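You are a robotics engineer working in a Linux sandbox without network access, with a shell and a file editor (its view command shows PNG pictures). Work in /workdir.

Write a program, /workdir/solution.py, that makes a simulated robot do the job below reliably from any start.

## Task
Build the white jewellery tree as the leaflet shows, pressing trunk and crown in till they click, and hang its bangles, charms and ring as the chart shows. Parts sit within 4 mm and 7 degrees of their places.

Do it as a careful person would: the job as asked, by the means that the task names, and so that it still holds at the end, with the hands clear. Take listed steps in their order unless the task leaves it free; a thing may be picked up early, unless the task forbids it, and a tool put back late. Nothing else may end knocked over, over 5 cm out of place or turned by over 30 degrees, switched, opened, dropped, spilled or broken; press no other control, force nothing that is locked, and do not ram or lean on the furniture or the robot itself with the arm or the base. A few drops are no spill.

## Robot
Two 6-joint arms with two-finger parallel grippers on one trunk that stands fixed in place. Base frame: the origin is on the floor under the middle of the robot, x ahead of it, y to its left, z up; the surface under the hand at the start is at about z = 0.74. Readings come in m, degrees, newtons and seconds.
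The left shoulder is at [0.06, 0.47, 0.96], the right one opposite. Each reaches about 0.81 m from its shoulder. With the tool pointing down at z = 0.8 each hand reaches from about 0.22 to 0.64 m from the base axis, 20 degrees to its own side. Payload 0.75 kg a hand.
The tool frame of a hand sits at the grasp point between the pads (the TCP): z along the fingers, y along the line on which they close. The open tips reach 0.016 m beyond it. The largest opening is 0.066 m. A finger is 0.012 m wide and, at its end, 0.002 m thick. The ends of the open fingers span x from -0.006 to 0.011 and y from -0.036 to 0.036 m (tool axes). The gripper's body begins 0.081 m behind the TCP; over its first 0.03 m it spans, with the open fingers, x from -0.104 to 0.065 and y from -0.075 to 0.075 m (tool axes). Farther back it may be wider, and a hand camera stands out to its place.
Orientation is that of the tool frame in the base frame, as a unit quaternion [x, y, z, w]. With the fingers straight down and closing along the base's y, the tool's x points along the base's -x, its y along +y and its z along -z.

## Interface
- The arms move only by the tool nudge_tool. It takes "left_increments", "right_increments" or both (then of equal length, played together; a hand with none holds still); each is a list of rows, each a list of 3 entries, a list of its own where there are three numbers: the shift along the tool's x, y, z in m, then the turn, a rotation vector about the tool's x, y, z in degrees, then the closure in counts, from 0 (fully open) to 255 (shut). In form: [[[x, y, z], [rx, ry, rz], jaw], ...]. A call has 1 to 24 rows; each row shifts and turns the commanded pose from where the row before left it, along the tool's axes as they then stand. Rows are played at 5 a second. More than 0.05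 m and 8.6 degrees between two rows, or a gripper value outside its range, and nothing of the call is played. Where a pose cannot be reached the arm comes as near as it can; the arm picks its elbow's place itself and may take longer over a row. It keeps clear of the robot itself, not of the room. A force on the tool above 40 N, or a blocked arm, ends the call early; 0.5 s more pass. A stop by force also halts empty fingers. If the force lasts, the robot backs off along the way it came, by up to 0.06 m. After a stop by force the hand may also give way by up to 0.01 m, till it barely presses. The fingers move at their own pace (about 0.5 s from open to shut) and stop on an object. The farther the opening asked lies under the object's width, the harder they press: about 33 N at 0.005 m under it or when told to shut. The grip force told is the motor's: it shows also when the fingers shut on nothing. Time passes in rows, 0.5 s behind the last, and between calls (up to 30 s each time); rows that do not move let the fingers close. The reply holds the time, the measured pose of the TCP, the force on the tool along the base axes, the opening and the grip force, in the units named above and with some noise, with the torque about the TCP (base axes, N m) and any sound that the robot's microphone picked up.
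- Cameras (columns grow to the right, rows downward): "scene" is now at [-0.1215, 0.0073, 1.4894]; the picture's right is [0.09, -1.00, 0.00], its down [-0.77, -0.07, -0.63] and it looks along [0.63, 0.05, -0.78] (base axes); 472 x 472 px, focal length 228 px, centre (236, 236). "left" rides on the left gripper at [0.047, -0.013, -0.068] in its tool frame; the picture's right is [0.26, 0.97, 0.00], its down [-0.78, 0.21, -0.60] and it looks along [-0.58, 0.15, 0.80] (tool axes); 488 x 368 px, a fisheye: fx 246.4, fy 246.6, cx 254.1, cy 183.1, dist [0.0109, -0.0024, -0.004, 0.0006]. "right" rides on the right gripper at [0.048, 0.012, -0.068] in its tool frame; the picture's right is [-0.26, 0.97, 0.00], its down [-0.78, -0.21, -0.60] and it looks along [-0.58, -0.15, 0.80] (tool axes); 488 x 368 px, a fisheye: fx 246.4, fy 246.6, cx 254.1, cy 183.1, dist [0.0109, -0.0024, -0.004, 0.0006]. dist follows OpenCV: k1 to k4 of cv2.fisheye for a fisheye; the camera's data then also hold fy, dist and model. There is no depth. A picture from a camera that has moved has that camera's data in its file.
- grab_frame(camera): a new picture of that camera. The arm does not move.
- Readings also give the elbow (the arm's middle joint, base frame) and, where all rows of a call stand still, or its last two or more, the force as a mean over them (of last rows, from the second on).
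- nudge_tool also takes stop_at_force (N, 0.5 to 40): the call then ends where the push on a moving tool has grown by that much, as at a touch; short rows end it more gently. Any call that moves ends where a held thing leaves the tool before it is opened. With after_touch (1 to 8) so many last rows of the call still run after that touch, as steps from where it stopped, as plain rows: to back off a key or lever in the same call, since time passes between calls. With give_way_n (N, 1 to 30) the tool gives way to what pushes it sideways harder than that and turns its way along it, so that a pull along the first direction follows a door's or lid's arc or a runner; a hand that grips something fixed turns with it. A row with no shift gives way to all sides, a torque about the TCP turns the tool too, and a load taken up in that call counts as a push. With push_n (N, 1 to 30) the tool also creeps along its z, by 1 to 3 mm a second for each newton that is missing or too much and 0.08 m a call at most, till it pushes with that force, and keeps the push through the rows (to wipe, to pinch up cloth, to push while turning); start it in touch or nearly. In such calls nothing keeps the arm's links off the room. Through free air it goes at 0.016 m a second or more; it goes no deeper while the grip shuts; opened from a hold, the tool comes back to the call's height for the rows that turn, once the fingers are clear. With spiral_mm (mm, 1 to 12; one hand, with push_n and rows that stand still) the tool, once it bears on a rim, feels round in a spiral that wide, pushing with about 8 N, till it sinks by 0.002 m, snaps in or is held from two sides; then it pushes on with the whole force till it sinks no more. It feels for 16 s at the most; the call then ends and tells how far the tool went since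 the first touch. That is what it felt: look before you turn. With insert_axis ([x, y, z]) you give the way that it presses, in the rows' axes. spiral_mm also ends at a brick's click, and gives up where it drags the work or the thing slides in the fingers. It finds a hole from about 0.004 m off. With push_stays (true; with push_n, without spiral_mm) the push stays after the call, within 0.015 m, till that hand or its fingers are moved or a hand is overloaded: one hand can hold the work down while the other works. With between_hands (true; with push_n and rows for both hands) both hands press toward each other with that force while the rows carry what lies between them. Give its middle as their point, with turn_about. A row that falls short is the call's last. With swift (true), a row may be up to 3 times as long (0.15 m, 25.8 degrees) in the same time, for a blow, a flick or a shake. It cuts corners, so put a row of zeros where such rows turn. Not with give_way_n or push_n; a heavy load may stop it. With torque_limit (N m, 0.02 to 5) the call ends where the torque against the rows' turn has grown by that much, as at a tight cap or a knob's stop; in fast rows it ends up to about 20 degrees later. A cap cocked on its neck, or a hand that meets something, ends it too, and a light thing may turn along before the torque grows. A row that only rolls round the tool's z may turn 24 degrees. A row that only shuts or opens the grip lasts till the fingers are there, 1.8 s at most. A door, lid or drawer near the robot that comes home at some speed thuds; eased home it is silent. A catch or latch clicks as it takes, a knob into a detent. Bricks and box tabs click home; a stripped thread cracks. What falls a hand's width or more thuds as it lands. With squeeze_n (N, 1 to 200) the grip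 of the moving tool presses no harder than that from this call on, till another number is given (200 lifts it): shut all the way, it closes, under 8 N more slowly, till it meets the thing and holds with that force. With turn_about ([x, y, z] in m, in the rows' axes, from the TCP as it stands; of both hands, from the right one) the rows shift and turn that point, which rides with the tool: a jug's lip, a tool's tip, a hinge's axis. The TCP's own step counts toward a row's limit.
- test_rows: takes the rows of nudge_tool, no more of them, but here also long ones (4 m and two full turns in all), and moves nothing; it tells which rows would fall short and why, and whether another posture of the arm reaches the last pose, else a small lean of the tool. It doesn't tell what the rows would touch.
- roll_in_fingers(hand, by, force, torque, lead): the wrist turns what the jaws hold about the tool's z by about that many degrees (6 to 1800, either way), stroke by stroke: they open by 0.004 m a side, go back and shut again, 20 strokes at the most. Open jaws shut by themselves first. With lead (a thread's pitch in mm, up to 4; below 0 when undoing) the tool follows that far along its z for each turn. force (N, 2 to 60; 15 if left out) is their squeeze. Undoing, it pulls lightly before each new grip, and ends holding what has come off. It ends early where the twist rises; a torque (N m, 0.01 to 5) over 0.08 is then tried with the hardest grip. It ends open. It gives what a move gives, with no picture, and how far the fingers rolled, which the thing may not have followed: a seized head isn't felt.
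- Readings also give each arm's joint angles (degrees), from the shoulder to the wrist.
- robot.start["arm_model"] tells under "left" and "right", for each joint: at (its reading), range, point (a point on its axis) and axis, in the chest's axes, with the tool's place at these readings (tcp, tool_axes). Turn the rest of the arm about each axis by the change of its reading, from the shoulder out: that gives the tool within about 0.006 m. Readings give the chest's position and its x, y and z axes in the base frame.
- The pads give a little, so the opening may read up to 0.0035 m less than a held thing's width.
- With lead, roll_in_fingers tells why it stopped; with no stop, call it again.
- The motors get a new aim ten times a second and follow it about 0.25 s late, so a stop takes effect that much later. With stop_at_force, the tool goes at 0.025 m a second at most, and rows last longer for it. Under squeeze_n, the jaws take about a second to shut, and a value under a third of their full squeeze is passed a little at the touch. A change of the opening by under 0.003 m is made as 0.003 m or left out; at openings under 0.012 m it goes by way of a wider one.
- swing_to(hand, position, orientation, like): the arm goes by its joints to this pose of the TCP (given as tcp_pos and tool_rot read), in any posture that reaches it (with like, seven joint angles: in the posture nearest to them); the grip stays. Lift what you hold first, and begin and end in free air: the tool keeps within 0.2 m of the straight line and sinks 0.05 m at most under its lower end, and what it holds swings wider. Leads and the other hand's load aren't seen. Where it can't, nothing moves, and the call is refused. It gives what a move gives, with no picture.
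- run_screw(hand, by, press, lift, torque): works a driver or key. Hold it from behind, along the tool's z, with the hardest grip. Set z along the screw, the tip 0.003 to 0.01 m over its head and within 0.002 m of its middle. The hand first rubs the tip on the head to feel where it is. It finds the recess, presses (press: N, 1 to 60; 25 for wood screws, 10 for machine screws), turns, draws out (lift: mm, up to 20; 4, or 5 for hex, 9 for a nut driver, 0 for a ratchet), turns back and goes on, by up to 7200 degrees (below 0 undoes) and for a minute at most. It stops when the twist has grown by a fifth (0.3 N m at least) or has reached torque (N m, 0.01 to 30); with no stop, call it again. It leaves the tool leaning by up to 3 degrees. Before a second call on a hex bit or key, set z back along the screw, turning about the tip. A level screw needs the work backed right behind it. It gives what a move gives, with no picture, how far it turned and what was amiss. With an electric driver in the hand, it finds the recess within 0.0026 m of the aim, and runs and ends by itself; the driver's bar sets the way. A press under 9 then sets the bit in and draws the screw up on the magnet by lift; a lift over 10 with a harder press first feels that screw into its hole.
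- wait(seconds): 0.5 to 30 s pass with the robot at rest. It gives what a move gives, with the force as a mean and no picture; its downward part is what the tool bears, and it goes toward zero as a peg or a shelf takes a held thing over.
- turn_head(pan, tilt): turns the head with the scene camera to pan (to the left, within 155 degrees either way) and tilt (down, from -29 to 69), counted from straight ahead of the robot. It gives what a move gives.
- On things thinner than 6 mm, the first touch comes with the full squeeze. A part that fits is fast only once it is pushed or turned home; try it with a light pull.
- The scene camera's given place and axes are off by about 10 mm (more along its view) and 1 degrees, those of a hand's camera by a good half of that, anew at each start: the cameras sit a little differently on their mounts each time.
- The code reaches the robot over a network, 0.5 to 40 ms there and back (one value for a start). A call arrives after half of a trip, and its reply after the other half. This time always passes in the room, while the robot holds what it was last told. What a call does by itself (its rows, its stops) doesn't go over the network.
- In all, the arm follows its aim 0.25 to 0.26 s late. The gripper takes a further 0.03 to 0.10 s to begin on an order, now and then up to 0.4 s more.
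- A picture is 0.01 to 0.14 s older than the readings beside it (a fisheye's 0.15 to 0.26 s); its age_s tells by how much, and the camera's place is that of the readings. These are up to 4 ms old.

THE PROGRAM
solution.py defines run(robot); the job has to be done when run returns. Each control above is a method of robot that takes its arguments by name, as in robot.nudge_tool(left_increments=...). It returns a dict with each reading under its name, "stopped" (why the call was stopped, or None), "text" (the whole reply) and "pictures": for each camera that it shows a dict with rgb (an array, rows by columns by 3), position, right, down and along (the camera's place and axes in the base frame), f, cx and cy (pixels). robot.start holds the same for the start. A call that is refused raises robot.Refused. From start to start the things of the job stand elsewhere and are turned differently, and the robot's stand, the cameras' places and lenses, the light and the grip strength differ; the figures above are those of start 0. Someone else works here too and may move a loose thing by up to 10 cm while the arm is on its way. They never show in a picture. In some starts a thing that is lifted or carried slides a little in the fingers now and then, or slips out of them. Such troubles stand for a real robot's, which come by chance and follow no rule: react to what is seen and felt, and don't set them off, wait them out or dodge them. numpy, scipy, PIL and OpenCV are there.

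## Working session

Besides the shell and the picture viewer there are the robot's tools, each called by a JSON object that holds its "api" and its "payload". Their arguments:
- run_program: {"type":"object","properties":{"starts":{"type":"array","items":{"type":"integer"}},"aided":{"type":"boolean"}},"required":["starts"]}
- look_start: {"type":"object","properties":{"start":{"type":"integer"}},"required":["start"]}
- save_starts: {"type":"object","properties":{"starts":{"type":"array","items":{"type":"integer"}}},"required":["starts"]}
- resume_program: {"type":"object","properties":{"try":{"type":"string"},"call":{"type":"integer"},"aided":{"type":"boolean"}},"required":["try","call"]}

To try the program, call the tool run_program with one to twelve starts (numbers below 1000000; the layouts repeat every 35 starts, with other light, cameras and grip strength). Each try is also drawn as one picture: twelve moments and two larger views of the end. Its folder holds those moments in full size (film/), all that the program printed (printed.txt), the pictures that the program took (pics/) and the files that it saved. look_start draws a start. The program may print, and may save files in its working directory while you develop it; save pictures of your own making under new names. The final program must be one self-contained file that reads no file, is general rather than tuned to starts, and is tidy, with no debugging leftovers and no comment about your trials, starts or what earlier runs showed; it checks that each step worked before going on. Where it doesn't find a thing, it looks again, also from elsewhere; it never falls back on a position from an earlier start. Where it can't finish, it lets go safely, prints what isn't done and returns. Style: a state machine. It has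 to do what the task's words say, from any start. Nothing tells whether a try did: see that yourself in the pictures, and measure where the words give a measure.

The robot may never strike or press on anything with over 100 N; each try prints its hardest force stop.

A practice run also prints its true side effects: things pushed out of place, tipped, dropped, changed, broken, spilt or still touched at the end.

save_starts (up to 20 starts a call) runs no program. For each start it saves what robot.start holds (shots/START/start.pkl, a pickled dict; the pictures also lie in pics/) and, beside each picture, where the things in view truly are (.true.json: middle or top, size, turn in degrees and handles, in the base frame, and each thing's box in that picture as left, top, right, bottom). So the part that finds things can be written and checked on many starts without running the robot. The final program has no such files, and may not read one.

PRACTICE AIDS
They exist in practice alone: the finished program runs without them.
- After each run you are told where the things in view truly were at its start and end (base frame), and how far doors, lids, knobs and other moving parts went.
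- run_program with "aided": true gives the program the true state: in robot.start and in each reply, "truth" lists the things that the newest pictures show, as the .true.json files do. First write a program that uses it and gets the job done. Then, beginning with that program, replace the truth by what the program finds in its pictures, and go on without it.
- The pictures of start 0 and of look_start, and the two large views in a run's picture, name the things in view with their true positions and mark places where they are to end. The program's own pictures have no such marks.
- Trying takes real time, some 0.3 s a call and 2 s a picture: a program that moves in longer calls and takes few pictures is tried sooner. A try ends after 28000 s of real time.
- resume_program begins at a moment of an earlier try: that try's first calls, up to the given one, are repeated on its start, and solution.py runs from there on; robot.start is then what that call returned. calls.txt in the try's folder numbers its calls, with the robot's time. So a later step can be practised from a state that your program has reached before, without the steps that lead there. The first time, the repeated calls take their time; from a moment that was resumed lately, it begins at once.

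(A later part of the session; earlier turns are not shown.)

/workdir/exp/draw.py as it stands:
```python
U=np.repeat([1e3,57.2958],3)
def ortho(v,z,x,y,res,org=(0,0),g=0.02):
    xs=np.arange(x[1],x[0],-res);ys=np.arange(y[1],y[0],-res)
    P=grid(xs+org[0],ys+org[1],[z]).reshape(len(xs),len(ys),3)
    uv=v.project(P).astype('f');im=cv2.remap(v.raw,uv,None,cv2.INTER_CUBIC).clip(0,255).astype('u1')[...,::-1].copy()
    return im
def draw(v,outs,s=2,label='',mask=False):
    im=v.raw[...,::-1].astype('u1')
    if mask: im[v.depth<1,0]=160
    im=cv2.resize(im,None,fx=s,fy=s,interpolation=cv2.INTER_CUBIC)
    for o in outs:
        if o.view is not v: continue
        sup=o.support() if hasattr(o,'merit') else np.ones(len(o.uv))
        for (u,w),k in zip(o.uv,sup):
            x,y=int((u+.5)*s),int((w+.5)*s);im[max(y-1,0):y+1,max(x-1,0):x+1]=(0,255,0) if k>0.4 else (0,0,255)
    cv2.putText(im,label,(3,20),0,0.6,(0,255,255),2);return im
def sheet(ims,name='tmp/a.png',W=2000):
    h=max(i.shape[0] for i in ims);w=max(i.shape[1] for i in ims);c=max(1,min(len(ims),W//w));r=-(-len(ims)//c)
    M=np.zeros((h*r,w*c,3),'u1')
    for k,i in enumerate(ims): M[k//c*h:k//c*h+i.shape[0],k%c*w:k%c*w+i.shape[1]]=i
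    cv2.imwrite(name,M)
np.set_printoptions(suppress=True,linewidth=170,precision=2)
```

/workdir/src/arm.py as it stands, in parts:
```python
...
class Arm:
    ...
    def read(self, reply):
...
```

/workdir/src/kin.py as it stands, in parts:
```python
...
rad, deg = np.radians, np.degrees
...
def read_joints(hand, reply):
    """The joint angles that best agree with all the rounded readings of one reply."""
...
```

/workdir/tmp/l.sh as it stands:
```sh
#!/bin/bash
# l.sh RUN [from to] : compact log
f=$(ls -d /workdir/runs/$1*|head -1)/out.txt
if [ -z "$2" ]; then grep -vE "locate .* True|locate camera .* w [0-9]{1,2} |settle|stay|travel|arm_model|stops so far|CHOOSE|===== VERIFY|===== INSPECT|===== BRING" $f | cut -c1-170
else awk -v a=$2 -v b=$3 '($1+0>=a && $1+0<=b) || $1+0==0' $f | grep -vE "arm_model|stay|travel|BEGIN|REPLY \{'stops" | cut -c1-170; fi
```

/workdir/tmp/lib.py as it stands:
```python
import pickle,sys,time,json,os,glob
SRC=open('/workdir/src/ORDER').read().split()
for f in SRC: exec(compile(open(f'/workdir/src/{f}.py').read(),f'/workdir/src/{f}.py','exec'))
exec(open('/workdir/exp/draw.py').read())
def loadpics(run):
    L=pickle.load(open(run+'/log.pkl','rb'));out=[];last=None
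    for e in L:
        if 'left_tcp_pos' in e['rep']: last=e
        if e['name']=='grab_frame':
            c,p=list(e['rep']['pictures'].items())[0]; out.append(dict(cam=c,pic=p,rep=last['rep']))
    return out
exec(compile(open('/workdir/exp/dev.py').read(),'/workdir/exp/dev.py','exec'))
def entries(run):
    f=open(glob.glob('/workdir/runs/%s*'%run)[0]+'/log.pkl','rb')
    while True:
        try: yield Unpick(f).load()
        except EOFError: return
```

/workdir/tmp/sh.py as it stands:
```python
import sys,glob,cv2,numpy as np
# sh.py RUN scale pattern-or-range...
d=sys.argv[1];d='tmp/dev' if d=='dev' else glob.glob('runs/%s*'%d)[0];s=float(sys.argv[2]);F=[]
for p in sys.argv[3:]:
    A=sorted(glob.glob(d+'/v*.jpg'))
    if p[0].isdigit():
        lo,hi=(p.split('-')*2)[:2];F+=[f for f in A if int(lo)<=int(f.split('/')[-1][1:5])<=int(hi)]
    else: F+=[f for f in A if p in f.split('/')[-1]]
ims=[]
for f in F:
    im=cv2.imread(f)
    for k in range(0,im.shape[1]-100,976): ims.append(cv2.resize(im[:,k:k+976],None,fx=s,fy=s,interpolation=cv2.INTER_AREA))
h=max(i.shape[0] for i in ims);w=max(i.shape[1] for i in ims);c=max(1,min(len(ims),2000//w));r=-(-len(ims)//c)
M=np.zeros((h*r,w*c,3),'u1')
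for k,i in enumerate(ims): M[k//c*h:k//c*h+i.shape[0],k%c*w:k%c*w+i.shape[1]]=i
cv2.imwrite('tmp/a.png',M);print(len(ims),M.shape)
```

{"api": "run_program", "payload": {"starts": [24,28]}}

```text
start 24: the program ran to its end; ended at 570 s after 358 calls; force stops 1, the hardest at 40 N; side effects: none; picture: runs/020_start24/film.png
truly, at the start (base frame, m): long bough middle [0.391, 0.181, 0.789], turned 90.0 degrees; purple resin bangle middle [0.625, -0.315, 0.783], turned 0.0 degrees; long bough middle [0.438, 0.181, 0.789], turned 90.0 degrees; teal resin bangle middle [0.625, -0.367, 0.783], turned 0.0 degrees; medium bough middle [0.485, 0.172, 0.789], turned 90.0 degrees; red resin bangle middle [0.625, -0.419, 0.783], turned 0.0 degrees; medium bough middle [0.532, 0.172, 0.789], turned 90.0 degrees; yellow resin bangle middle [0.533, -0.315, 0.783], turned 0.0 degrees; short bough middle [0.578, 0.163, 0.79], turned 90.0 degrees; blue resin bangle middle [0.533, -0.367, 0.783], turned 0.0 degrees; short bough middle [0.625, 0.163, 0.79], turned 90.0 degrees; orange resin bangle middle [0.533, -0.419, 0.783], turned 0.0 degrees; heart hoop charm middle [0.443, -0.4, 0.781], turned 0.0 degrees; square hoop charm middle [0.443, -0.445, 0.781], turned 0.0 degrees; ring spur middle [0.528, 0.053, 0.781], turned 88.0 degrees; green resin ring middle [0.443, -0.178, 0.756], turned 175.0 degrees
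truly, at the end (base frame, m): long bough middle [0.414, -0.214, 0.765], turned 172.0 degrees; purple resin bangle middle [0.61, -0.311, 0.784], turned 4.0 degrees; long bough middle [0.387, 0.17, 0.789], turned 94.0 degrees; medium bough middle [0.435, 0.164, 0.789], turned 94.0 degrees; medium bough middle [0.482, 0.168, 0.789], turned 94.0 degrees; yellow resin bangle middle [0.518, -0.318, 0.784], turned 4.0 degrees; short bough middle [0.528, 0.162, 0.79], turned 94.0 degrees; blue resin bangle middle [0.522, -0.37, 0.784], turned 4.0 degrees; short bough middle [0.575, 0.165, 0.79], turned 94.0 degrees; orange resin bangle middle [0.525, -0.422, 0.784], turned 4.0 degrees; ring spur middle [0.486, 0.049, 0.781], turned 92.0 degrees; green resin ring middle [0.418, -0.188, 0.756], turned 180.0 degrees; long trunk piece middle [0.529, -0.102, 0.81], turned -86.0 degrees; medium trunk piece middle [0.529, -0.102, 0.893], turned 95.0 degrees; short trunk piece middle [0.529, -0.102, 0.96], turned -86.0 degrees; tree crown middle [0.529, -0.102, 1.048], turned -84.0 degrees
hand_over: stopped in row 10 (right hand): the force on the tool passed its limit at 40 N (the readings are from after the stop); the commanded pose is now the measured one
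inspect: the long right bough is not seen in the hand
hand_over: the long right bough is not seen in the hand
inspect: the long right bough is not seen in the hand
hand_over: the long right bough is not where it was
inspect: the long right bough is not seen in the hand
inspect: the long right bough is not seen in the hand
inspect: the long right bough is not seen in the hand
set_down: the long right bough had to be put down

start 28: the program ran to its end; ended at 1955 s after 1622 calls; force stops 0; side effects: none; picture: runs/020_start28/film.png
truly, at the start (base frame, m): long bough middle [0.391, 0.231, 0.789], turned 90.0 degrees; purple resin bangle middle [0.625, -0.265, 0.783], turned 0.0 degrees; long bough middle [0.438, 0.231, 0.789], turned 90.0 degrees; teal resin bangle middle [0.625, -0.317, 0.783], turned 0.0 degrees; medium bough middle [0.485, 0.222, 0.789], turned 90.0 degrees; red resin bangle middle [0.625, -0.369, 0.783], turned 0.0 degrees; medium bough middle [0.532, 0.222, 0.789], turned 90.0 degrees; yellow resin bangle middle [0.533, -0.265, 0.783], turned 0.0 degrees; short bough middle [0.578, 0.213, 0.79], turned 90.0 degrees; blue resin bangle middle [0.533, -0.317, 0.783], turned 0.0 degrees; short bough middle [0.625, 0.213, 0.79], turned 90.0 degrees; orange resin bangle middle [0.533, -0.369, 0.783], turned 0.0 degrees; heart hoop charm middle [0.443, -0.35, 0.781], turned 0.0 degrees; square hoop charm middle [0.443, -0.395, 0.781], turned 0.0 degrees; ring spur middle [0.654, 0.072, 0.781], turned 52.0 degrees; green resin ring middle [0.633, -0.223, 0.756], turned 63.0 degrees
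truly, at the end (base frame, m): long bough middle [0.598, -0.141, 0.87], turned -65.0 degrees; purple resin bangle middle [0.623, -0.261, 0.784], turned 1.0 degrees; long bough middle [0.512, 0.047, 0.87], turned 115.0 degrees; teal resin bangle middle [0.623, -0.313, 0.784], turned 1.0 degrees; medium bough middle [0.513, -0.132, 0.945], turned -115.0 degrees; red resin bangle middle [0.624, -0.365, 0.784], turned 1.0 degrees; medium bough middle [0.596, 0.038, 0.945], turned 65.0 degrees; yellow resin bangle middle [0.531, -0.263, 0.784], turned 1.0 degrees; short bough middle [0.588, -0.125, 1.006], turned -67.0 degrees; blue resin bangle middle [0.531, -0.315, 0.784], turned 1.0 degrees; short bough middle [0.521, 0.031, 1.006], turned 113.0 degrees; orange resin bangle middle [0.532, -0.367, 0.784], turned 1.0 degrees; heart hoop charm middle [0.441, -0.349, 0.781], turned 1.0 degrees; square hoop charm middle [0.442, -0.394, 0.781], turned 1.0 degrees; ring spur middle [0.5, -0.048, 0.788], turned 91.0 degrees; green resin ring middle [0.63, -0.219, 0.756], turned 64.0 degrees
hand_over: the long trunk is not where it was
insert: the medium trunk does not go in
insert: the medium trunk does not go in
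insert: the medium trunk does not go in
insert: the medium trunk does not go in
hand_over: the medium trunk is not where it was
hand_over: the medium trunk is not where it was
insert: the medium trunk does not go in
pick: the fingers have missed the long right bough
pick: the long right bough is not where it was
pick: the fingers have missed the long right bough
pick: the fingers have missed the long right bough
pick: the long left bough is not where it was
insert: the medium left bough is not seen in the hand
insert: the medium left bough is not seen in the hand
insert: the medium left bough is not seen in the hand
insert: the medium left bough is not seen in the hand
hand_over: the medium left bough is not seen in the hand
inspect: the medium left bough is not seen in the hand
pick: the short left bough is not where it was
pick: no hand can take the spur
pick: no hand can take the green ring
pick: no hand can take the green ring
pick: no hand can take the green ring
pick: no hand can take the green ring
pick: no hand can take the green ring
pick: no hand can take the green ring
pick: no hand can take the green ring
pick: no hand can take the green ring
```

```bash
cd /workdir; sed -i 's/|settle|stay/|proposal|settle|stay/' tmp/l.sh; tmp/l.sh 020_start24 | grep -vE " at \[|pushed" | head -70
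```

```text
   0    0.0 ===== BEGIN  wall 0 cpu 1
   5    9.3 tray [ 489.63 -115.63  740.  ]
   5    9.3 sign 0.70280296 [ 751.63 -410.    744.      0.      0.     -4.  ]
   5    9.3 sign 0.92725754 [735.63 210.   744.     0.     0.     0.  ]
  12   18.0 mount [ 4.02 -6.28 -6.18 -0.02  0.45  0.19]
  19   26.1 mount [ 0.35 -0.96  9.94  0.19 -0.35 -0.05]
  19   26.1 ===== SURVEY  wall 22 cpu 4
  55  101.9 views 17 [array([0.98, 1.  , 1.01]), array([1.01, 0.99, 1.  ])]
  55  101.9 locate medium trunk blur 1.9 share 0.08 w 307 fill 0.42 False  [-1.49  0.58 -0.39 -1.88 -0.63 -0.45] [0.52 0.58 0.37 0.59 0.55 0.38]
  55  101.9 locate spur blur 1.1 share 0.05 w 127 fill 0.08 False  [ 1.02 -2.24 -0.11  1.57 -0.09  0.02] [0.43 0.45 0.65 1.31 1.03 2.  ]
  55  101.9 locate medium trunk blur 2.3 share 0.19 w 267 fill 0.65 False  [-4.82 -2.6  -4.7  -3.83  2.47 -8.53] [0.33 0.22 0.24 0.36 0.46 0.43]
  55  101.9 locate medium trunk blur 2.4 share 0.22 w 235 fill 0.74 False  [-7.43  6.14  5.29  3.41  7.74  2.35] [0.21 0.35 0.23 0.39 0.34 0.5 ]
  55  101.9 locate medium trunk blur 2.2 share 0.21 w 237 fill 0.80 False  [ 0.37  9.63  9.15 10.58 -1.18  0.45] [0.25 0.28 0.32 0.46 0.44 0.5 ]
  55  101.9 FOUND medium trunk True 0.62 [-190.05   16.5    10.37] [ 0.39  0.92 -0.01]
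  55  101.9 locate spur blur 1.8 share 0.26 w 154 fill 0.91 False  [-4.63 -2.36  3.69 -4.45 -6.66 -3.45] [0.31 0.24 0.37 0.72 1.   3.18]
  55  101.9 locate spur blur 1.8 share 0.24 w 114 fill 0.82 False  [-0.96 -2.55 -2.28 -1.1  -1.71  0.03] [0.35 0.43 0.53 0.93 0.78 4.  ]
  55  101.9 locate spur blur 1.8 share 0.20 w 158 fill 0.70 False  [-3.52 -2.64  0.94  1.54  3.75 -0.69] [0.37 0.32 0.26 0.83 1.07 3.56]
  55  101.9 locate spur blur 1.9 share 0.04 w 41 fill 0.85 False  [-1.09 -0.19  0.52  1.04 -0.7  -0.18] [0.83 0.84 1.52 2.74 2.68 3.8 ]
  55  101.9 FOUND spur True 0.80 [ 22.9  153.3   38.62] [-0.01 -0.01  1.  ]
  55  101.9 FOUND green ring True 0.80 [-62.12 -77.89  15.7 ] [-0.    0.01  1.  ]
  55  101.9 ===== PICK long trunk wall 87 cpu 23
  55  101.9 plan right (np.float64(2.4438902268509213), 0)
  63  130.7 grip right 0.0201 0.022 33.2 [ 0.16  1.05 78.74]
  65  133.6 rose [-0.24  1.1  43.89] [5.3, 4.0, -0.6]
  66  133.6 place cost 1.045615646146424
  69  145.1 ===== INSERT long trunk wall 119 cpu 25
  90  156.7 ===== PRESS long trunk wall 142 cpu 27
  94  160.9 REPLY {'heard': 'snap'}
  94  160.9 ===== RELEASE long trunk wall 150 cpu 27
 100  166.4 VERIFY long trunk True True [ 0.24 -0.12  0.13] [ 0.22 -0.14  0.13  0.08 -0.1   0.18]
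 100  166.4 ===== FIND medium trunk wall 156 cpu 28
 108  184.7 ===== PICK medium trunk wall 168 cpu 29
 108  184.7 plan right (np.float64(7.858388909454398), 0)
 118  205.3 grip right 0.0186 0.02054 32.7 [-2.29  1.01 48.2 ]
 120  208.2 rose [-1.43  0.6  42.68] [3.1, 3.9, -1.6]
 121  208.2 place cost 1.6194269645845956
 125  225.8 ===== INSERT medium trunk wall 199 cpu 31
 150  237.1 ===== PRESS medium trunk wall 226 cpu 33
 153  240.2 REPLY {'heard': 'snap'}
 153  240.2 ===== RELEASE medium trunk wall 233 cpu 33
 159  245.5 VERIFY medium trunk True True [-0.33  0.01 -0.16] [-0.25  0.05 -0.16 -0.19  0.31  0.15]
 159  245.5 ===== PICK short trunk wall 241 cpu 33
 159  245.5 plan right (np.float64(1.6954410004317106), 0)
 166  256.6 grip right 0.0167 0.019 33.1 [ 1.    0.35 36.94]
 168  259.4 rose [-0.17  0.45 46.23] [0.5, 3.3, -2.2]
 169  259.4 place cost 0.7124242036412561
 172  269.3 ===== INSERT short trunk wall 262 cpu 35
 196  281.6 ===== PRESS short trunk wall 287 cpu 37
 200  285.6 REPLY {'heard': 'snap'}
 200  285.6 ===== RELEASE short trunk wall 295 cpu 37
 206  291.1 VERIFY short trunk True True [-0.24 -0.07  0.15] [-0.33 -0.03  0.15 -0.14 -0.36 -0.13]
 206  291.1 ===== PICK crown wall 302 cpu 37
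 206  291.1 plan right (np.float64(5.371674462127851), 0)
 215  310.5 grip right 0.0062 0.007 32.9 [ 0.64  1.13 59.25]
 217  313.3 rose [-1.93 -0.79 42.61] [0.6, -0.8, -3.7]
 218  313.3 place cost 0.8683738016330259
 221  326.9 ===== INSERT crown wall 331 cpu 41
 239  337.8 ===== PRESS crown wall 356 cpu 45
 241  340.6 REPLY {'heard': 'snap'}
 241  340.6 ===== RELEASE crown wall 362 cpu 45
 247  345.9 VERIFY crown True True [ 0.28 -0.17  0.8 ] [ 0.25 -0.13  0.8  -0.19 -0.12  0.44]
 247  345.9 ===== PICK long right bough wall 369 cpu 46
 247  345.9 plan right (np.float64(26.488540392559138), 2)
 257  365.4 grip right 0.0139 0.0148 33.3 [-0.09 -0.42  9.25]
 259  368.3 rose [-5.91 -4.72  4.15] [-0.1, 0.8, -0.7]
 260  368.3 place cost inf
 260  368.3 ===== HAND_OVER long right bough wall 405 cpu 50
 260  368.3 pass 23.050861681446875 [[  52.55   49.41   96.63  -20.44  -67.91  130.16]
 [  26.1    47.09   60.93   52.41   74.42 -158.84]]
 262  372.7 SETBACK HAND_OVER stopped in row 10 (right hand): the force on the tool passed its limit at 40 N (the readings are from after the stop); the commanded pose is
```

```bash
cd /workdir && tmp/l.sh 020_start24 247 262; python3 tmp/sh.py 020_start24 0.5 249-262; cat > tmp/q.py <<'E'
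exec(open('tmp/lib.py').read())
run,hand,a,b=sys.argv[1],sys.argv[2],int(sys.argv[3]),int(sys.argv[4])
for e in entries(run):
    if e['n']>b: break
    r=e['rep']
    if e['n']>=a and e['name']!='grab_frame' and not isinstance(r,str):
        print(e['n'],e['name'][:5],len(e['args'].get(hand+'_increments',[])),np.array(r[hand+'_tcp_pos'])*1e3,deg(read_joints(hand,r)),r[hand+'_contact_force'],r[hand+'_ft_torque'],r[hand+'_opening'],r.get('stopped') or '')
E
python3 tmp/q.py 020_start24 right 250 263
```

```text
 247  345.9 locate camera blur 0.8 share 0.75 w 47 fill 0.99 True  [-0.07  0.08  0.04 -0.06 -0.   -0.01] [0.42 0.39 0.38 0.11 0.14 0.12]
 247  345.9 locate crown blur 9.7 share 0.61 w 402 fill 0.95 True  [ 0.25 -0.13  0.8  -0.19 -0.12  0.44] [0.26 0.27 0.18 0.1  0.11 0.14]
 247  345.9 VERIFY crown True True [ 0.28 -0.17  0.8 ] [ 0.25 -0.13  0.8  -0.19 -0.12  0.44]
 247  345.9 ===== CHOOSE crown wall 369 cpu 46
 247  345.9 ===== PICK long right bough wall 369 cpu 46
 247  345.9 plan right (np.float64(26.488540392559138), 2)
 250  358.0 locate camera blur 1.1 share 0.79 w 188 fill 0.93 True  [-0.21 -0.63  0.37 -0.13  0.03 -0.01] [0.14 0.13 0.23 0.04 0.06 0.05]
 250  358.0 locate long right bough blur 2.0 share 0.65 w 79 fill 0.94 True  [ 0.13 -0.44  0.22 -0.85 -0.4  -0.22] [0.27 0.75 0.19 0.21 0.3  0.17]
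 252  360.6 settle right [ 0.27  2.46  5.84  0.3  -0.24 -0.04] step [ 0.21 -0.47  0.  ] got [ 0.06  0.06 -0.08] lead [ 0.38 -2.43 -0.59  0.29  0.37  0.23] [0. 1. 0.]
 253  361.5 settle right [-0.05  1.56  5.17  0.17  0.03 -0.09] step [ 0.11 -0.48  0.  ] got [-0.01 -0.39  0.06] lead [ 0.44 -2.52 -0.65  1.13  0.31 -0.65] [1. 0. 0.]
 254  361.5 locate camera blur 0.9 share 0.75 w 157 fill 0.92 True  [-0.48  0.   -1.06 -0.22  0.17 -0.18] [0.14 0.11 0.12 0.04 0.07 0.05]
 254  361.5 locate long right bough blur 2.5 share 0.70 w 89 fill 0.94 True  [-0.05 -0.96  0.15 -0.05 -0.09  0.17] [0.22 0.58 0.14 0.18 0.26 0.15]
 256  363.9 settle right [ 2.12  0.22  0.76 -0.1   0.08 -0.12] step [-0.02  0.   -0.27] got [ 0.05  0.1  -0.34] lead [ 0.14 -0.16 -0.83 -0.98  0.08  1.13] [0. 0. 0.]
 257  365.4 grip right 0.0139 0.0148 33.3 [-0.09 -0.42  9.25]
 259  368.3 rose [-5.91 -4.72  4.15] [-0.1, 0.8, -0.7]
 259  368.3 ===== INSPECT long right bough wall 404 cpu 49
 260  368.3 locate camera blur 1.0 share 0.56 w 131 fill 0.83 True  [ 0.3   0.43  2.08  0.06  0.13 -0.  ] [0.23 0.2  0.27 0.08 0.1  0.06]
 260  368.3 locate long right bough blur 6.6 share 0.53 w 36 fill 0.87 True  [-0.9   2.   -0.1  10.79 -1.68 -0.06] [0.26 0.72 0.19 0.82 0.63 0.9 ]
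 260  368.3 place cost inf
 260  368.3 ===== HAND_OVER long right bough wall 405 cpu 50
 260  368.3 pass 23.050861681446875 [[  52.55   49.41   96.63  -20.44  -67.91  130.16]
 [  26.1    47.09   60.93   52.41   74.42 -158.84]]
 261  371.9 REPLY {'stopped': 'stopped in row 10 (right hand): the force on the tool passed its limit at 40 N (the readings are from after the stop); the commanded pose i
 262  372.7 SETBACK HAND_OVER stopped in row 10 (right hand): the force on the tool passed its limit at 40 N (the readings are from after the stop); the commanded pose is
 262  372.7 ===== RECOVER long right bough wall 428 cpu 50
 [ 36.81  19.9   84.8    2.3   83.66 -42.37]]
 [ 22.54  11.56 108.69  32.47  78.34 -68.72]]
6 (736, 1952, 3)
251 nudge 5 [368.7  98.4 782.8] [ 55.73  51.54  80.58 -77.9  -19.42  56.3 ] [-3.8, -7.3, 4.7] [0.11, 0.05, 0.21] 0.0412 
252 nudge 2 [369.   99.4 783.4] [ 55.78  51.6   80.5  -76.89 -19.42  55.02] [1.7, 3.5, -5.8] [-0.01, 0.05, 0.02] 0.0412 
253 nudge 2 [369.   99.6 786.3] [ 55.78  51.21  80.56 -77.98 -19.38  56.31] [3.8, 5.4, -7.0] [0.16, 0.1, 0.12] 0.0412 
255 nudge 4 [370.7 117.  776.9] [ 56.72  54.91  75.01 -81.29 -18.41  60.4 ] [-5.1, -8.7, 6.1] [0.15, 0.12, 0.15] 0.0412 
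256 nudge 2 [372.4 117.6 776.9] [ 56.76  55.    74.67 -82.   -17.9   61.29] [-4.0, -7.5, 6.7] [0.05, -0.08, 0.01] 0.0412 
257 nudge 5 [372.2 117.8 777.8] [ 56.78  54.95  74.61 -82.26 -17.91  61.73] [0.7, 3.3, -0.4] [-0.04, -0.01, -0.16] 0.0139 
258 nudge 7 [367.6 112.1 781.3] [ 56.9   53.27  75.33 -95.41 -17.63  75.29] [12.8, 21.8, -21.3] [0.17, 0.01, 0.03] 0.0139 
259 nudge 2 [367.6 112.3 782. ] [ 56.89  53.2   75.21 -96.48 -17.7   76.22] [-0.1, 0.8, -0.7] [0.05, -0.12, -0.16] 0.0139 
261 nudge 23 [327.2  97.1 782. ] [ 56.49  51.13  87.49 -60.68 -31.19  87.42] [-4.4, -8.6, 3.1] [0.13, -0.61, 0.46] 0.0245 stopped in row 10 (right hand): the force on the tool passed its limit at 40 N (the readings are from after the stop); the commanded pose is now the measured one
262 swing 0 [327.1  96.6 781.4] [ 56.48  51.13  87.43 -61.27 -31.01  85.33] [-0.1, -0.2, 0.3] [-0.04, -0.69, 0.25] 0.0226 
263 nudge 4 [327.5  95.5 780.5] [ 56.33  51.11  87.41 -62.19 -30.92  83.4 ] [1.0, -3.7, -1.7] [-0.12, -0.51, 0.34] 0.0201 
```

View /workdir/tmp/a.png

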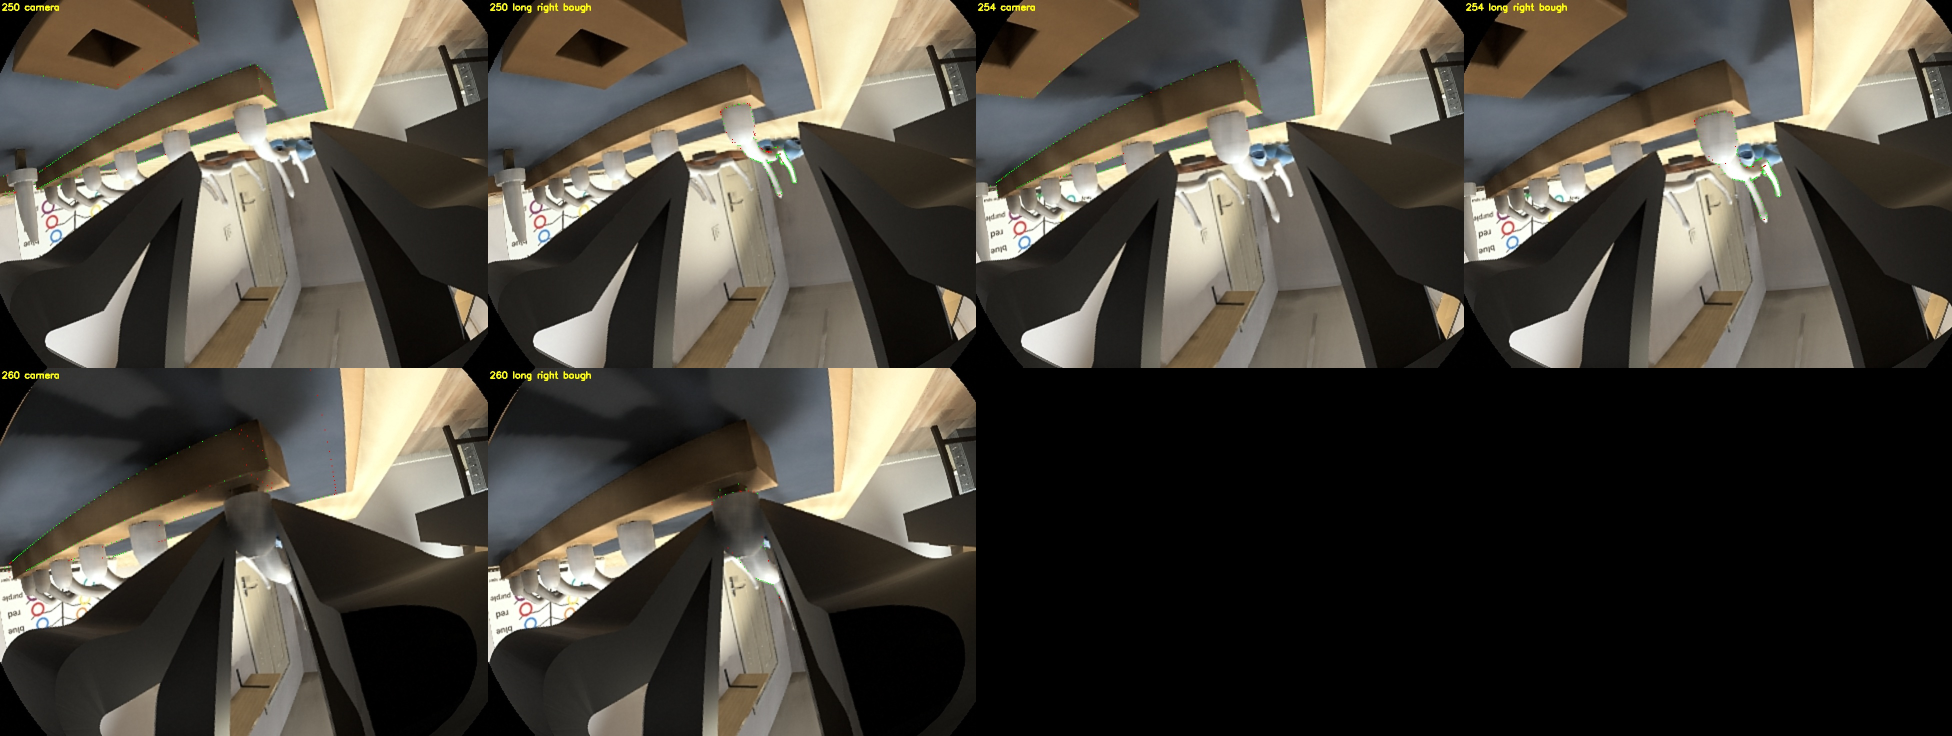

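```bash
cd /workdir; grep -E "SETBACK|plan |grip |rose|VERIFY [a-z ]* (True|False)|FOUND|place cost" runs/020_start28/out.txt | sed 's/np.float64//' | cut -c1-110 | awk '$1<760'
```

```text
  65  122.1 FOUND long trunk True 0.81 [-60.04 156.71  26.84] [ 0.68 -0.73 -0.11]
  65  122.1 FOUND medium trunk False 0.61 [-58.61 155.28  27.28] [ 0.67 -0.73 -0.12]
  65  122.1 FOUND short trunk True 0.60 [-107.27 -421.75    9.2 ] [ 0.28  0.96 -0.  ]
  65  122.1 FOUND medium trunk True 0.59 [-184.88   -8.5    15.94] [0.85 0.48 0.21]
  65  122.1 FOUND crown True 0.78 [  84.73 -414.31   11.76] [-0.87 -0.5   0.04]
  65  122.1 FOUND spur True 0.65 [148.79 122.45  39.57] [-0.01  0.02  1.  ]
  65  122.1 FOUND green ring True 0.75 [ 128.22 -172.68   16.16] [ 0.04 -0.01  1.  ]
  85  193.9 FOUND long trunk True 0.81 [-60.44 156.94  27.41] [ 0.68 -0.73 -0.11]
  93  215.0 plan left ((10.167088938671466), 1)
 105  229.0 grip left 0.0182 0.022 29.8 [-1.07 -1.06 14.  ]
 107  231.9 rose [ 1.13  0.24 40.43] [3.3, -5.5, 0.0]
 108  231.9 place cost inf
 115  247.9 SETBACK HAND_OVER the long trunk is not where it was
 119  251.2 place cost inf
 128  263.9 grip right 0.0203 0.022 30.6 [ 0.27  1.03 78.74]
 132  268.2 place cost 1.0289711288463648
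 167  303.5 VERIFY long trunk True True [0.29 0.11 0.61] [ 0.2   0.07  0.61  0.13 -0.33  0.05]
 177  328.3 plan right ((3.4996224255100317), 0)
 187  347.3 grip right 0.019 0.02054 30.3 [-2.36  0.51 65.95]
 189  350.1 rose [ 0.72  2.45 42.2 ] [0.6, 2.6, -1.7]
 190  350.1 place cost 0.7605141140815537
 290  422.1 SETBACK INSERT the medium trunk does not go in
 294  425.5 place cost 0.6867415709366043
 378  477.3 SETBACK INSERT the medium trunk does not go in
 382  480.4 place cost 0.6745347281580599
 466  516.1 SETBACK INSERT the medium trunk does not go in
 470  519.5 place cost 1.058197017550126
 559  572.9 SETBACK INSERT the medium trunk does not go in
 573  593.4 grip left 0.0156 0.02054 30.5 [-0.8  -1.27 14.  ]
 577  597.8 place cost inf
 583  618.0 SETBACK HAND_OVER the medium trunk is not where it was
 587  621.4 place cost inf
 594  646.1 SETBACK HAND_OVER the medium trunk is not where it was
 598  649.4 place cost inf
 609  674.7 grip right 0.019 0.02054 27.0 [ 0.96  0.45 64.24]
 613  679.1 place cost 0.8818432605112017
 701  753.8 SETBACK INSERT the medium trunk does not go in
 705  757.2 place cost 0.8077400202998137
 735  782.7 VERIFY medium trunk True True [-0.65 -0.13 -0.12] [-0.49 -0.16 -0.12  0.13  0.63 -0.13]
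 744  802.5 plan right ((3.1985444658593787), 0)
 754  817.7 grip right 0.0174 0.019 30.0 [-2.31 -0.96 38.  ]
 756  820.5 rose [ 8.04  0.36 46.27] [-0.8, -0.5, -1.7]
 757  820.5 place cost 0.5906865103247664
```

```bash
cd /workdir && tmp/l.sh 020_start28 66 75 | grep -v camera | cut -c1-130| head -4;  tmp/l.sh 020_start28 108 115 | grep -v camera| cut -c1-130; tmp/l.sh 020_start28 190 235 | grep -v camera | cut -c1-150; python3 tmp/sh.py 020_start28 0.5 66-75 108-115
```

```text
  73  164.0 locate long trunk blur 5.2 share 0.32 w 452 fill 0.78 False  [-12.85  -4.07  -7.25   0.38   1.34   1.88] [0.15 0.08 0.
 [ 15.14  46.55  77.84  89.83  89.22 -99.33]]
 [  31.92   52.91   71.93   94.28   88.77 -140.01]]
 [ 37.01  49.05  85.22 -74.72 -65.76 -69.42]]
 108  231.9 locate long trunk blur 7.7 share 0.53 w 106 fill 0.93 True  [ 1.54 -0.96  0.24  1.96  2.06  3.92] [0.18 0.24 0.12 0.2 
 108  231.9 place cost inf
 108  231.9 ===== HAND_OVER long trunk wall 180 cpu 40
 108  231.9 pass 9.515324598177425 [[ 50.51  54.45  67.54 -55.89 -23.04  64.33]
 [ 15.14  46.55  77.84  89.83  89.22 -99.33]]
 112  238.6 locate long trunk blur 4.1 share 0.58 w 99 fill 0.99 True  [ 0.19  0.08  0.14 -0.04 -0.32 -0.14] [0.16 0.21 0.11 0.16 
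 115  247.9 locate long trunk blur 2.0 share 0.76 w 89 fill 0.87 True STRAY from 0.34 [  4.19  -0.51 -14.37  -1.07   2.61  -1.28] 
 115  247.9 SETBACK HAND_OVER the long trunk is not where it was
 115  247.9 ===== RECOVER long trunk wall 196 cpu 41
 [  31.92   52.91   71.93   94.28   88.77 -140.01]]
 [ 37.01  49.05  85.22 -74.72 -65.76 -69.42]]
 [ 48.39  51.38  80.27 106.99  72.99 151.44]]
 [ 31.09  37.44  94.65  94.98  72.6  159.91]]
 [ 37.95  37.69  79.81  66.91  67.68 -27.92]]
 [  23.99   52.49   75.43   93.56   86.42  113.24]]
 [ 46.84  38.02 112.03   1.56 -48.61 -87.21]]
 [  34.3    14.97  119.55   83.72   35.86 -109.29]]
 [  72.3    40.16   75.65  109.46  -56.92  112.73]]
 [  66.94   30.1   101.93 -151.25   22.02   47.86]]
 [ 15.14  46.55  77.84  89.83  89.22 -99.33]]
 [  31.92   52.91   71.93   94.28   88.77 -140.01]]
 190  350.1 locate medium trunk blur 6.5 share 0.57 w 125 fill 0.80 True  [-0.54 -0.17 -0.6  -1.41  0.33  1.64] [0.56 0.27 0.07 0.33 0.65 0.28]
 190  350.1 place cost 0.7605141140815537
 190  350.1 ===== BRING medium trunk wall 301 cpu 54
 194  364.6 ===== INSERT medium trunk wall 313 cpu 54
 196  364.6 locate medium trunk blur 2.4 share 0.62 w 191 fill 0.91 True  [-0.53  0.42  0.09  0.6   0.61  0.37] [0.21 0.12 0.05 0.15 0.23 0.21]
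 196  364.6 at [-1.41  3.83 27.97] tilt 1.8 0.0 0.0
 197  365.7 settle right [ 1.4  -3.8  -9.98 -0.86 -0.6  -0.25] step [0.09 1.4  0.  ] got [0.01 1.07 1.06] lead [ 0.23 -0.32 -0.19 -0.38  0.75 -0.27] [
 198  366.6 settle right [ 0.58 -0.4   2.98 -0.07 -0.26 -0.29] step [0.14 0.   0.  ] got [ 0.17  0.18 -0.01] lead [ 0.18 -0.49 -0.18 -0.56  0.42  0.14
 199  367.5 settle right [ 1.15  0.47  2.95  0.15 -0.   -0.11] step [0.09 0.   0.  ] got [0.03 0.04 0.04] lead [ 0.25 -0.54 -0.22 -0.43  0.41  0.32] [
 200  368.4 settle right [-0.15  0.45  1.27  0.22  0.39 -0.14] step [0.11 0.   0.  ] got [0.05 0.01 0.04] lead [ 0.28 -0.55 -0.25 -0.32  0.52 -0.09] [
 202  368.4 locate medium trunk blur 2.4 share 0.67 w 193 fill 0.92 True  [ 0.55  0.31  0.02  0.25 -0.51 -0.16] [0.18 0.11 0.05 0.13 0.2  0.2 ]
 202  368.4 at [ 2.32  4.8  16.45] tilt 1.8 1.8 0.0
 203  369.5 settle right [-2.35 -4.85  1.31  1.05  0.35  0.11] step [-0.37 -2.08  3.07] got [-0.1  -1.47  2.47] lead [-0.37 -2.88  0.44 -0.16 -0.07 -0
 204  370.4 settle right [ 1.34 -2.04  2.63  0.22 -0.02  0.3 ] step [-0.31 -0.87  1.12] got [-0.41 -0.46  0.69] lead [-0.19 -3.22  0.63 -0.39 -0.31  0
 205  371.3 settle right [-0.6   1.18  2.61  0.07 -0.15  0.35] step [ 0.09 -0.5   0.58] got [ 0.06 -0.48  0.99] lead [ 0.19 -3.07  0.05 -0.19 -0.07 -0
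 206  372.2 settle right [ 0.58  1.12  2.72  0.19 -0.15  0.01] step [ 0.01 -0.21  0.  ] got [ 0.01 -0.19  0.11] lead [ 0.19 -3.08 -0.05 -0.25 -0.05  0
 207  373.1 settle right [ 0.59  0.61  1.31  0.08 -0.1  -0.04] step [0.04 0.   0.  ] got [ 0.01 -0.14  0.01] lead [ 0.25 -2.94 -0.07 -0.53  0.13  0.35
 209  373.1 locate medium trunk blur 2.4 share 0.67 w 194 fill 0.94 True  [ 0.62  0.73  0.09  0.69 -0.54 -0.11] [0.19 0.11 0.05 0.14 0.2  0.2 ]
 209  373.1 at [ 0.2   0.53 17.4 ] tilt 1.5 -3.7 0.0
 210  374.2 settle right [-0.17 -0.46 -2.02 -0.82  0.22 -0.34] step [-0.13  0.    0.  ] got [-0.19 -0.01  0.01] lead [-0.08 -2.93 -0.07 -0.18  0.11 -0
 212  374.2 locate medium trunk blur 2.4 share 0.66 w 195 fill 0.92 True  [ 0.48 -0.03 -0.03 -0.06 -0.47 -0.13] [0.18 0.11 0.05 0.13 0.19 0.2 ]
 212  374.2 at [ 1.39 -0.76 16.03] tilt 1.6 -3.7 0.0
 213  375.4 settle right [-1.36  0.83 -2.   -0.8   0.31 -0.52] step [0.03 0.   0.  ] got [ 0.   -0.05 -0.02] lead [ 0.19 -2.88 -0.06 -0.22 -0.18  0.13
 215  375.4 locate medium trunk blur 2.4 share 0.68 w 192 fill 0.93 True  [-0.23 -0.06  0.01 -0.06  0.21 -0.  ] [0.18 0.1  0.05 0.13 0.19 0.19]
 215  375.4 at [-0.39 -1.63 14.41] tilt 1.4 -3.1 0.0
 216  376.4 settle right [ 0.43  1.67 -1.96 -0.58 -0.19 -0.61] step [0.02 0.   0.54] got [ 0.   -0.19  0.59] lead [ 0.21 -2.69  0.17 -0.18 -0.21  0.54
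 218  376.4 locate medium trunk blur 2.4 share 0.70 w 191 fill 0.92 True  [ 0.05  0.06 -0.    0.08 -0.04  0.06] [0.17 0.1  0.05 0.13 0.19 0.19]
 218  376.4 at [-0.37 -1.1  14.15] tilt 1.9 -1.7 0.0
 219  378.7 settle right [ 0.4   1.13 -1.98 -0.63 -0.01 -0.95] step [-0.15  0.    0.  ] got [-0.18 -0.22  0.1 ] lead [-0.04 -2.46  0.07 -0.1  -0.11  0
 221  378.7 locate medium trunk blur 2.4 share 0.68 w 191 fill 0.93 True  [-0.14 -0.01  0.01 -0.01  0.13 -0.07] [0.17 0.1  0.05 0.13 0.18 0.19]
 221  378.7 at [-0.04 -0.16 14.22] tilt 2.4 -0.6 0.0
 222  381.0 settle right [ 0.06  0.19 -2.   -1.05 -0.32 -0.99] step [ 0.53  1.89 -2.63] got [ 0.69  1.79 -3.09] lead [ 0.01 -0.64 -0.37 -0.6  -0.05  0
 224  381.0 locate medium trunk blur 2.4 share 0.68 w 193 fill 0.94 True  [ 0.04 -0.12 -0.01 -0.11 -0.09 -0.01] [0.17 0.1  0.05 0.13 0.19 0.19]
 224  381.0 at [-1.34  2.77 14.3 ] tilt 0.7 1.3 0.0
 225  382.3 settle right [ 1.28 -2.84  3.67 -0.39 -0.08 -0.19] step [-0.09  0.   -0.5 ] got [-0.15  0.04 -0.83] lead [-0.05 -0.68 -0.74 -0.57  0.31  0
 226  383.2 settle right [-0.9  -2.09 -0.56 -0.33  0.02 -0.02] step [0.01 0.   0.  ] got [-0.04 -0.   -0.25] lead [-0.   -0.68 -0.49 -0.42  0.3  -0.01
 227  384.1 settle right [-0.78 -1.01 -1.23 -0.17 -0.1   0.09] step [0.09 0.17 0.  ] got [ 0.07  0.42 -0.1 ] lead [ 0.19 -0.56 -0.39 -0.48  0.3   0.32
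 228  385.1 settle right [ 0.42  0.08  3.06  0.28 -0.31  0.12] step [0.17 0.   0.  ] got [ 0.22 -0.01  0.09] lead [ 0.15 -0.55 -0.48 -0.46  0.52  0.15
 229  386.0 settle right [ 0.72 -1.68  1.33  0.16  0.09  0.09] step [-0.13  0.   -0.33] got [-0.09  0.09 -0.6 ] lead [-0.07 -0.64 -0.61 -0.47  0.31  0
 231  386.0 locate medium trunk blur 2.4 share 0.65 w 193 fill 0.92 True  [-0.27  0.11  0.02  0.09  0.26 -0.07] [0.18 0.11 0.05 0.13 0.2  0.2 ]
 231  386.0 at [-0.53  1.27 18.23] tilt 0.7 0.5 0.0
 232  387.1 settle right [ 0.55 -1.24 -2.02  0.08 -0.23  0.36] step [-0.06  0.24  0.  ] got [-0.12  0.22 -0.02] lead [-0.02 -0.44 -0.59 -0.45  0.29 -0
 234  387.1 locate medium trunk blur 2.4 share 0.66 w 193 fill 0.92 True  [-0.15  0.16 -0.01  0.19  0.14  0.14] [0.17 0.1  0.05 0.13 0.19 0.2 ]
 234  387.1 at [-0.17  0.82 15.72] tilt 0.8 1.5 0.0
 235  388.1 settle right [ 0.19 -0.79 -2.01 -0.12 -0.33  0.37] step [0.05 0.33 0.  ] got [ 0.05  0.28 -0.1 ] lead [ 0.13 -0.4  -0.48 -0.49  0.25 -0.01
 [ 37.01  49.05  85.22 -74.72 -65.76 -69.42]]
 [ 48.39  51.38  80.27 106.99  72.99 151.44]]
 [ 31.09  37.44  94.65  94.98  72.6  159.91]]
 [ 37.95  37.69  79.81  66.91  67.68 -27.92]]
 [  23.99   52.49   75.43   93.56   86.42  113.24]]
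 [ 46.84  38.02 112.03   1.56 -48.61 -87.21]]
 [  34.3    14.97  119.55   83.72   35.86 -109.29]]
 [  72.3    40.16   75.65  109.46  -56.92  112.73]]
 [  66.94   30.1   101.93 -151.25   22.02   47.86]]
12 (1104, 1952, 3)
```

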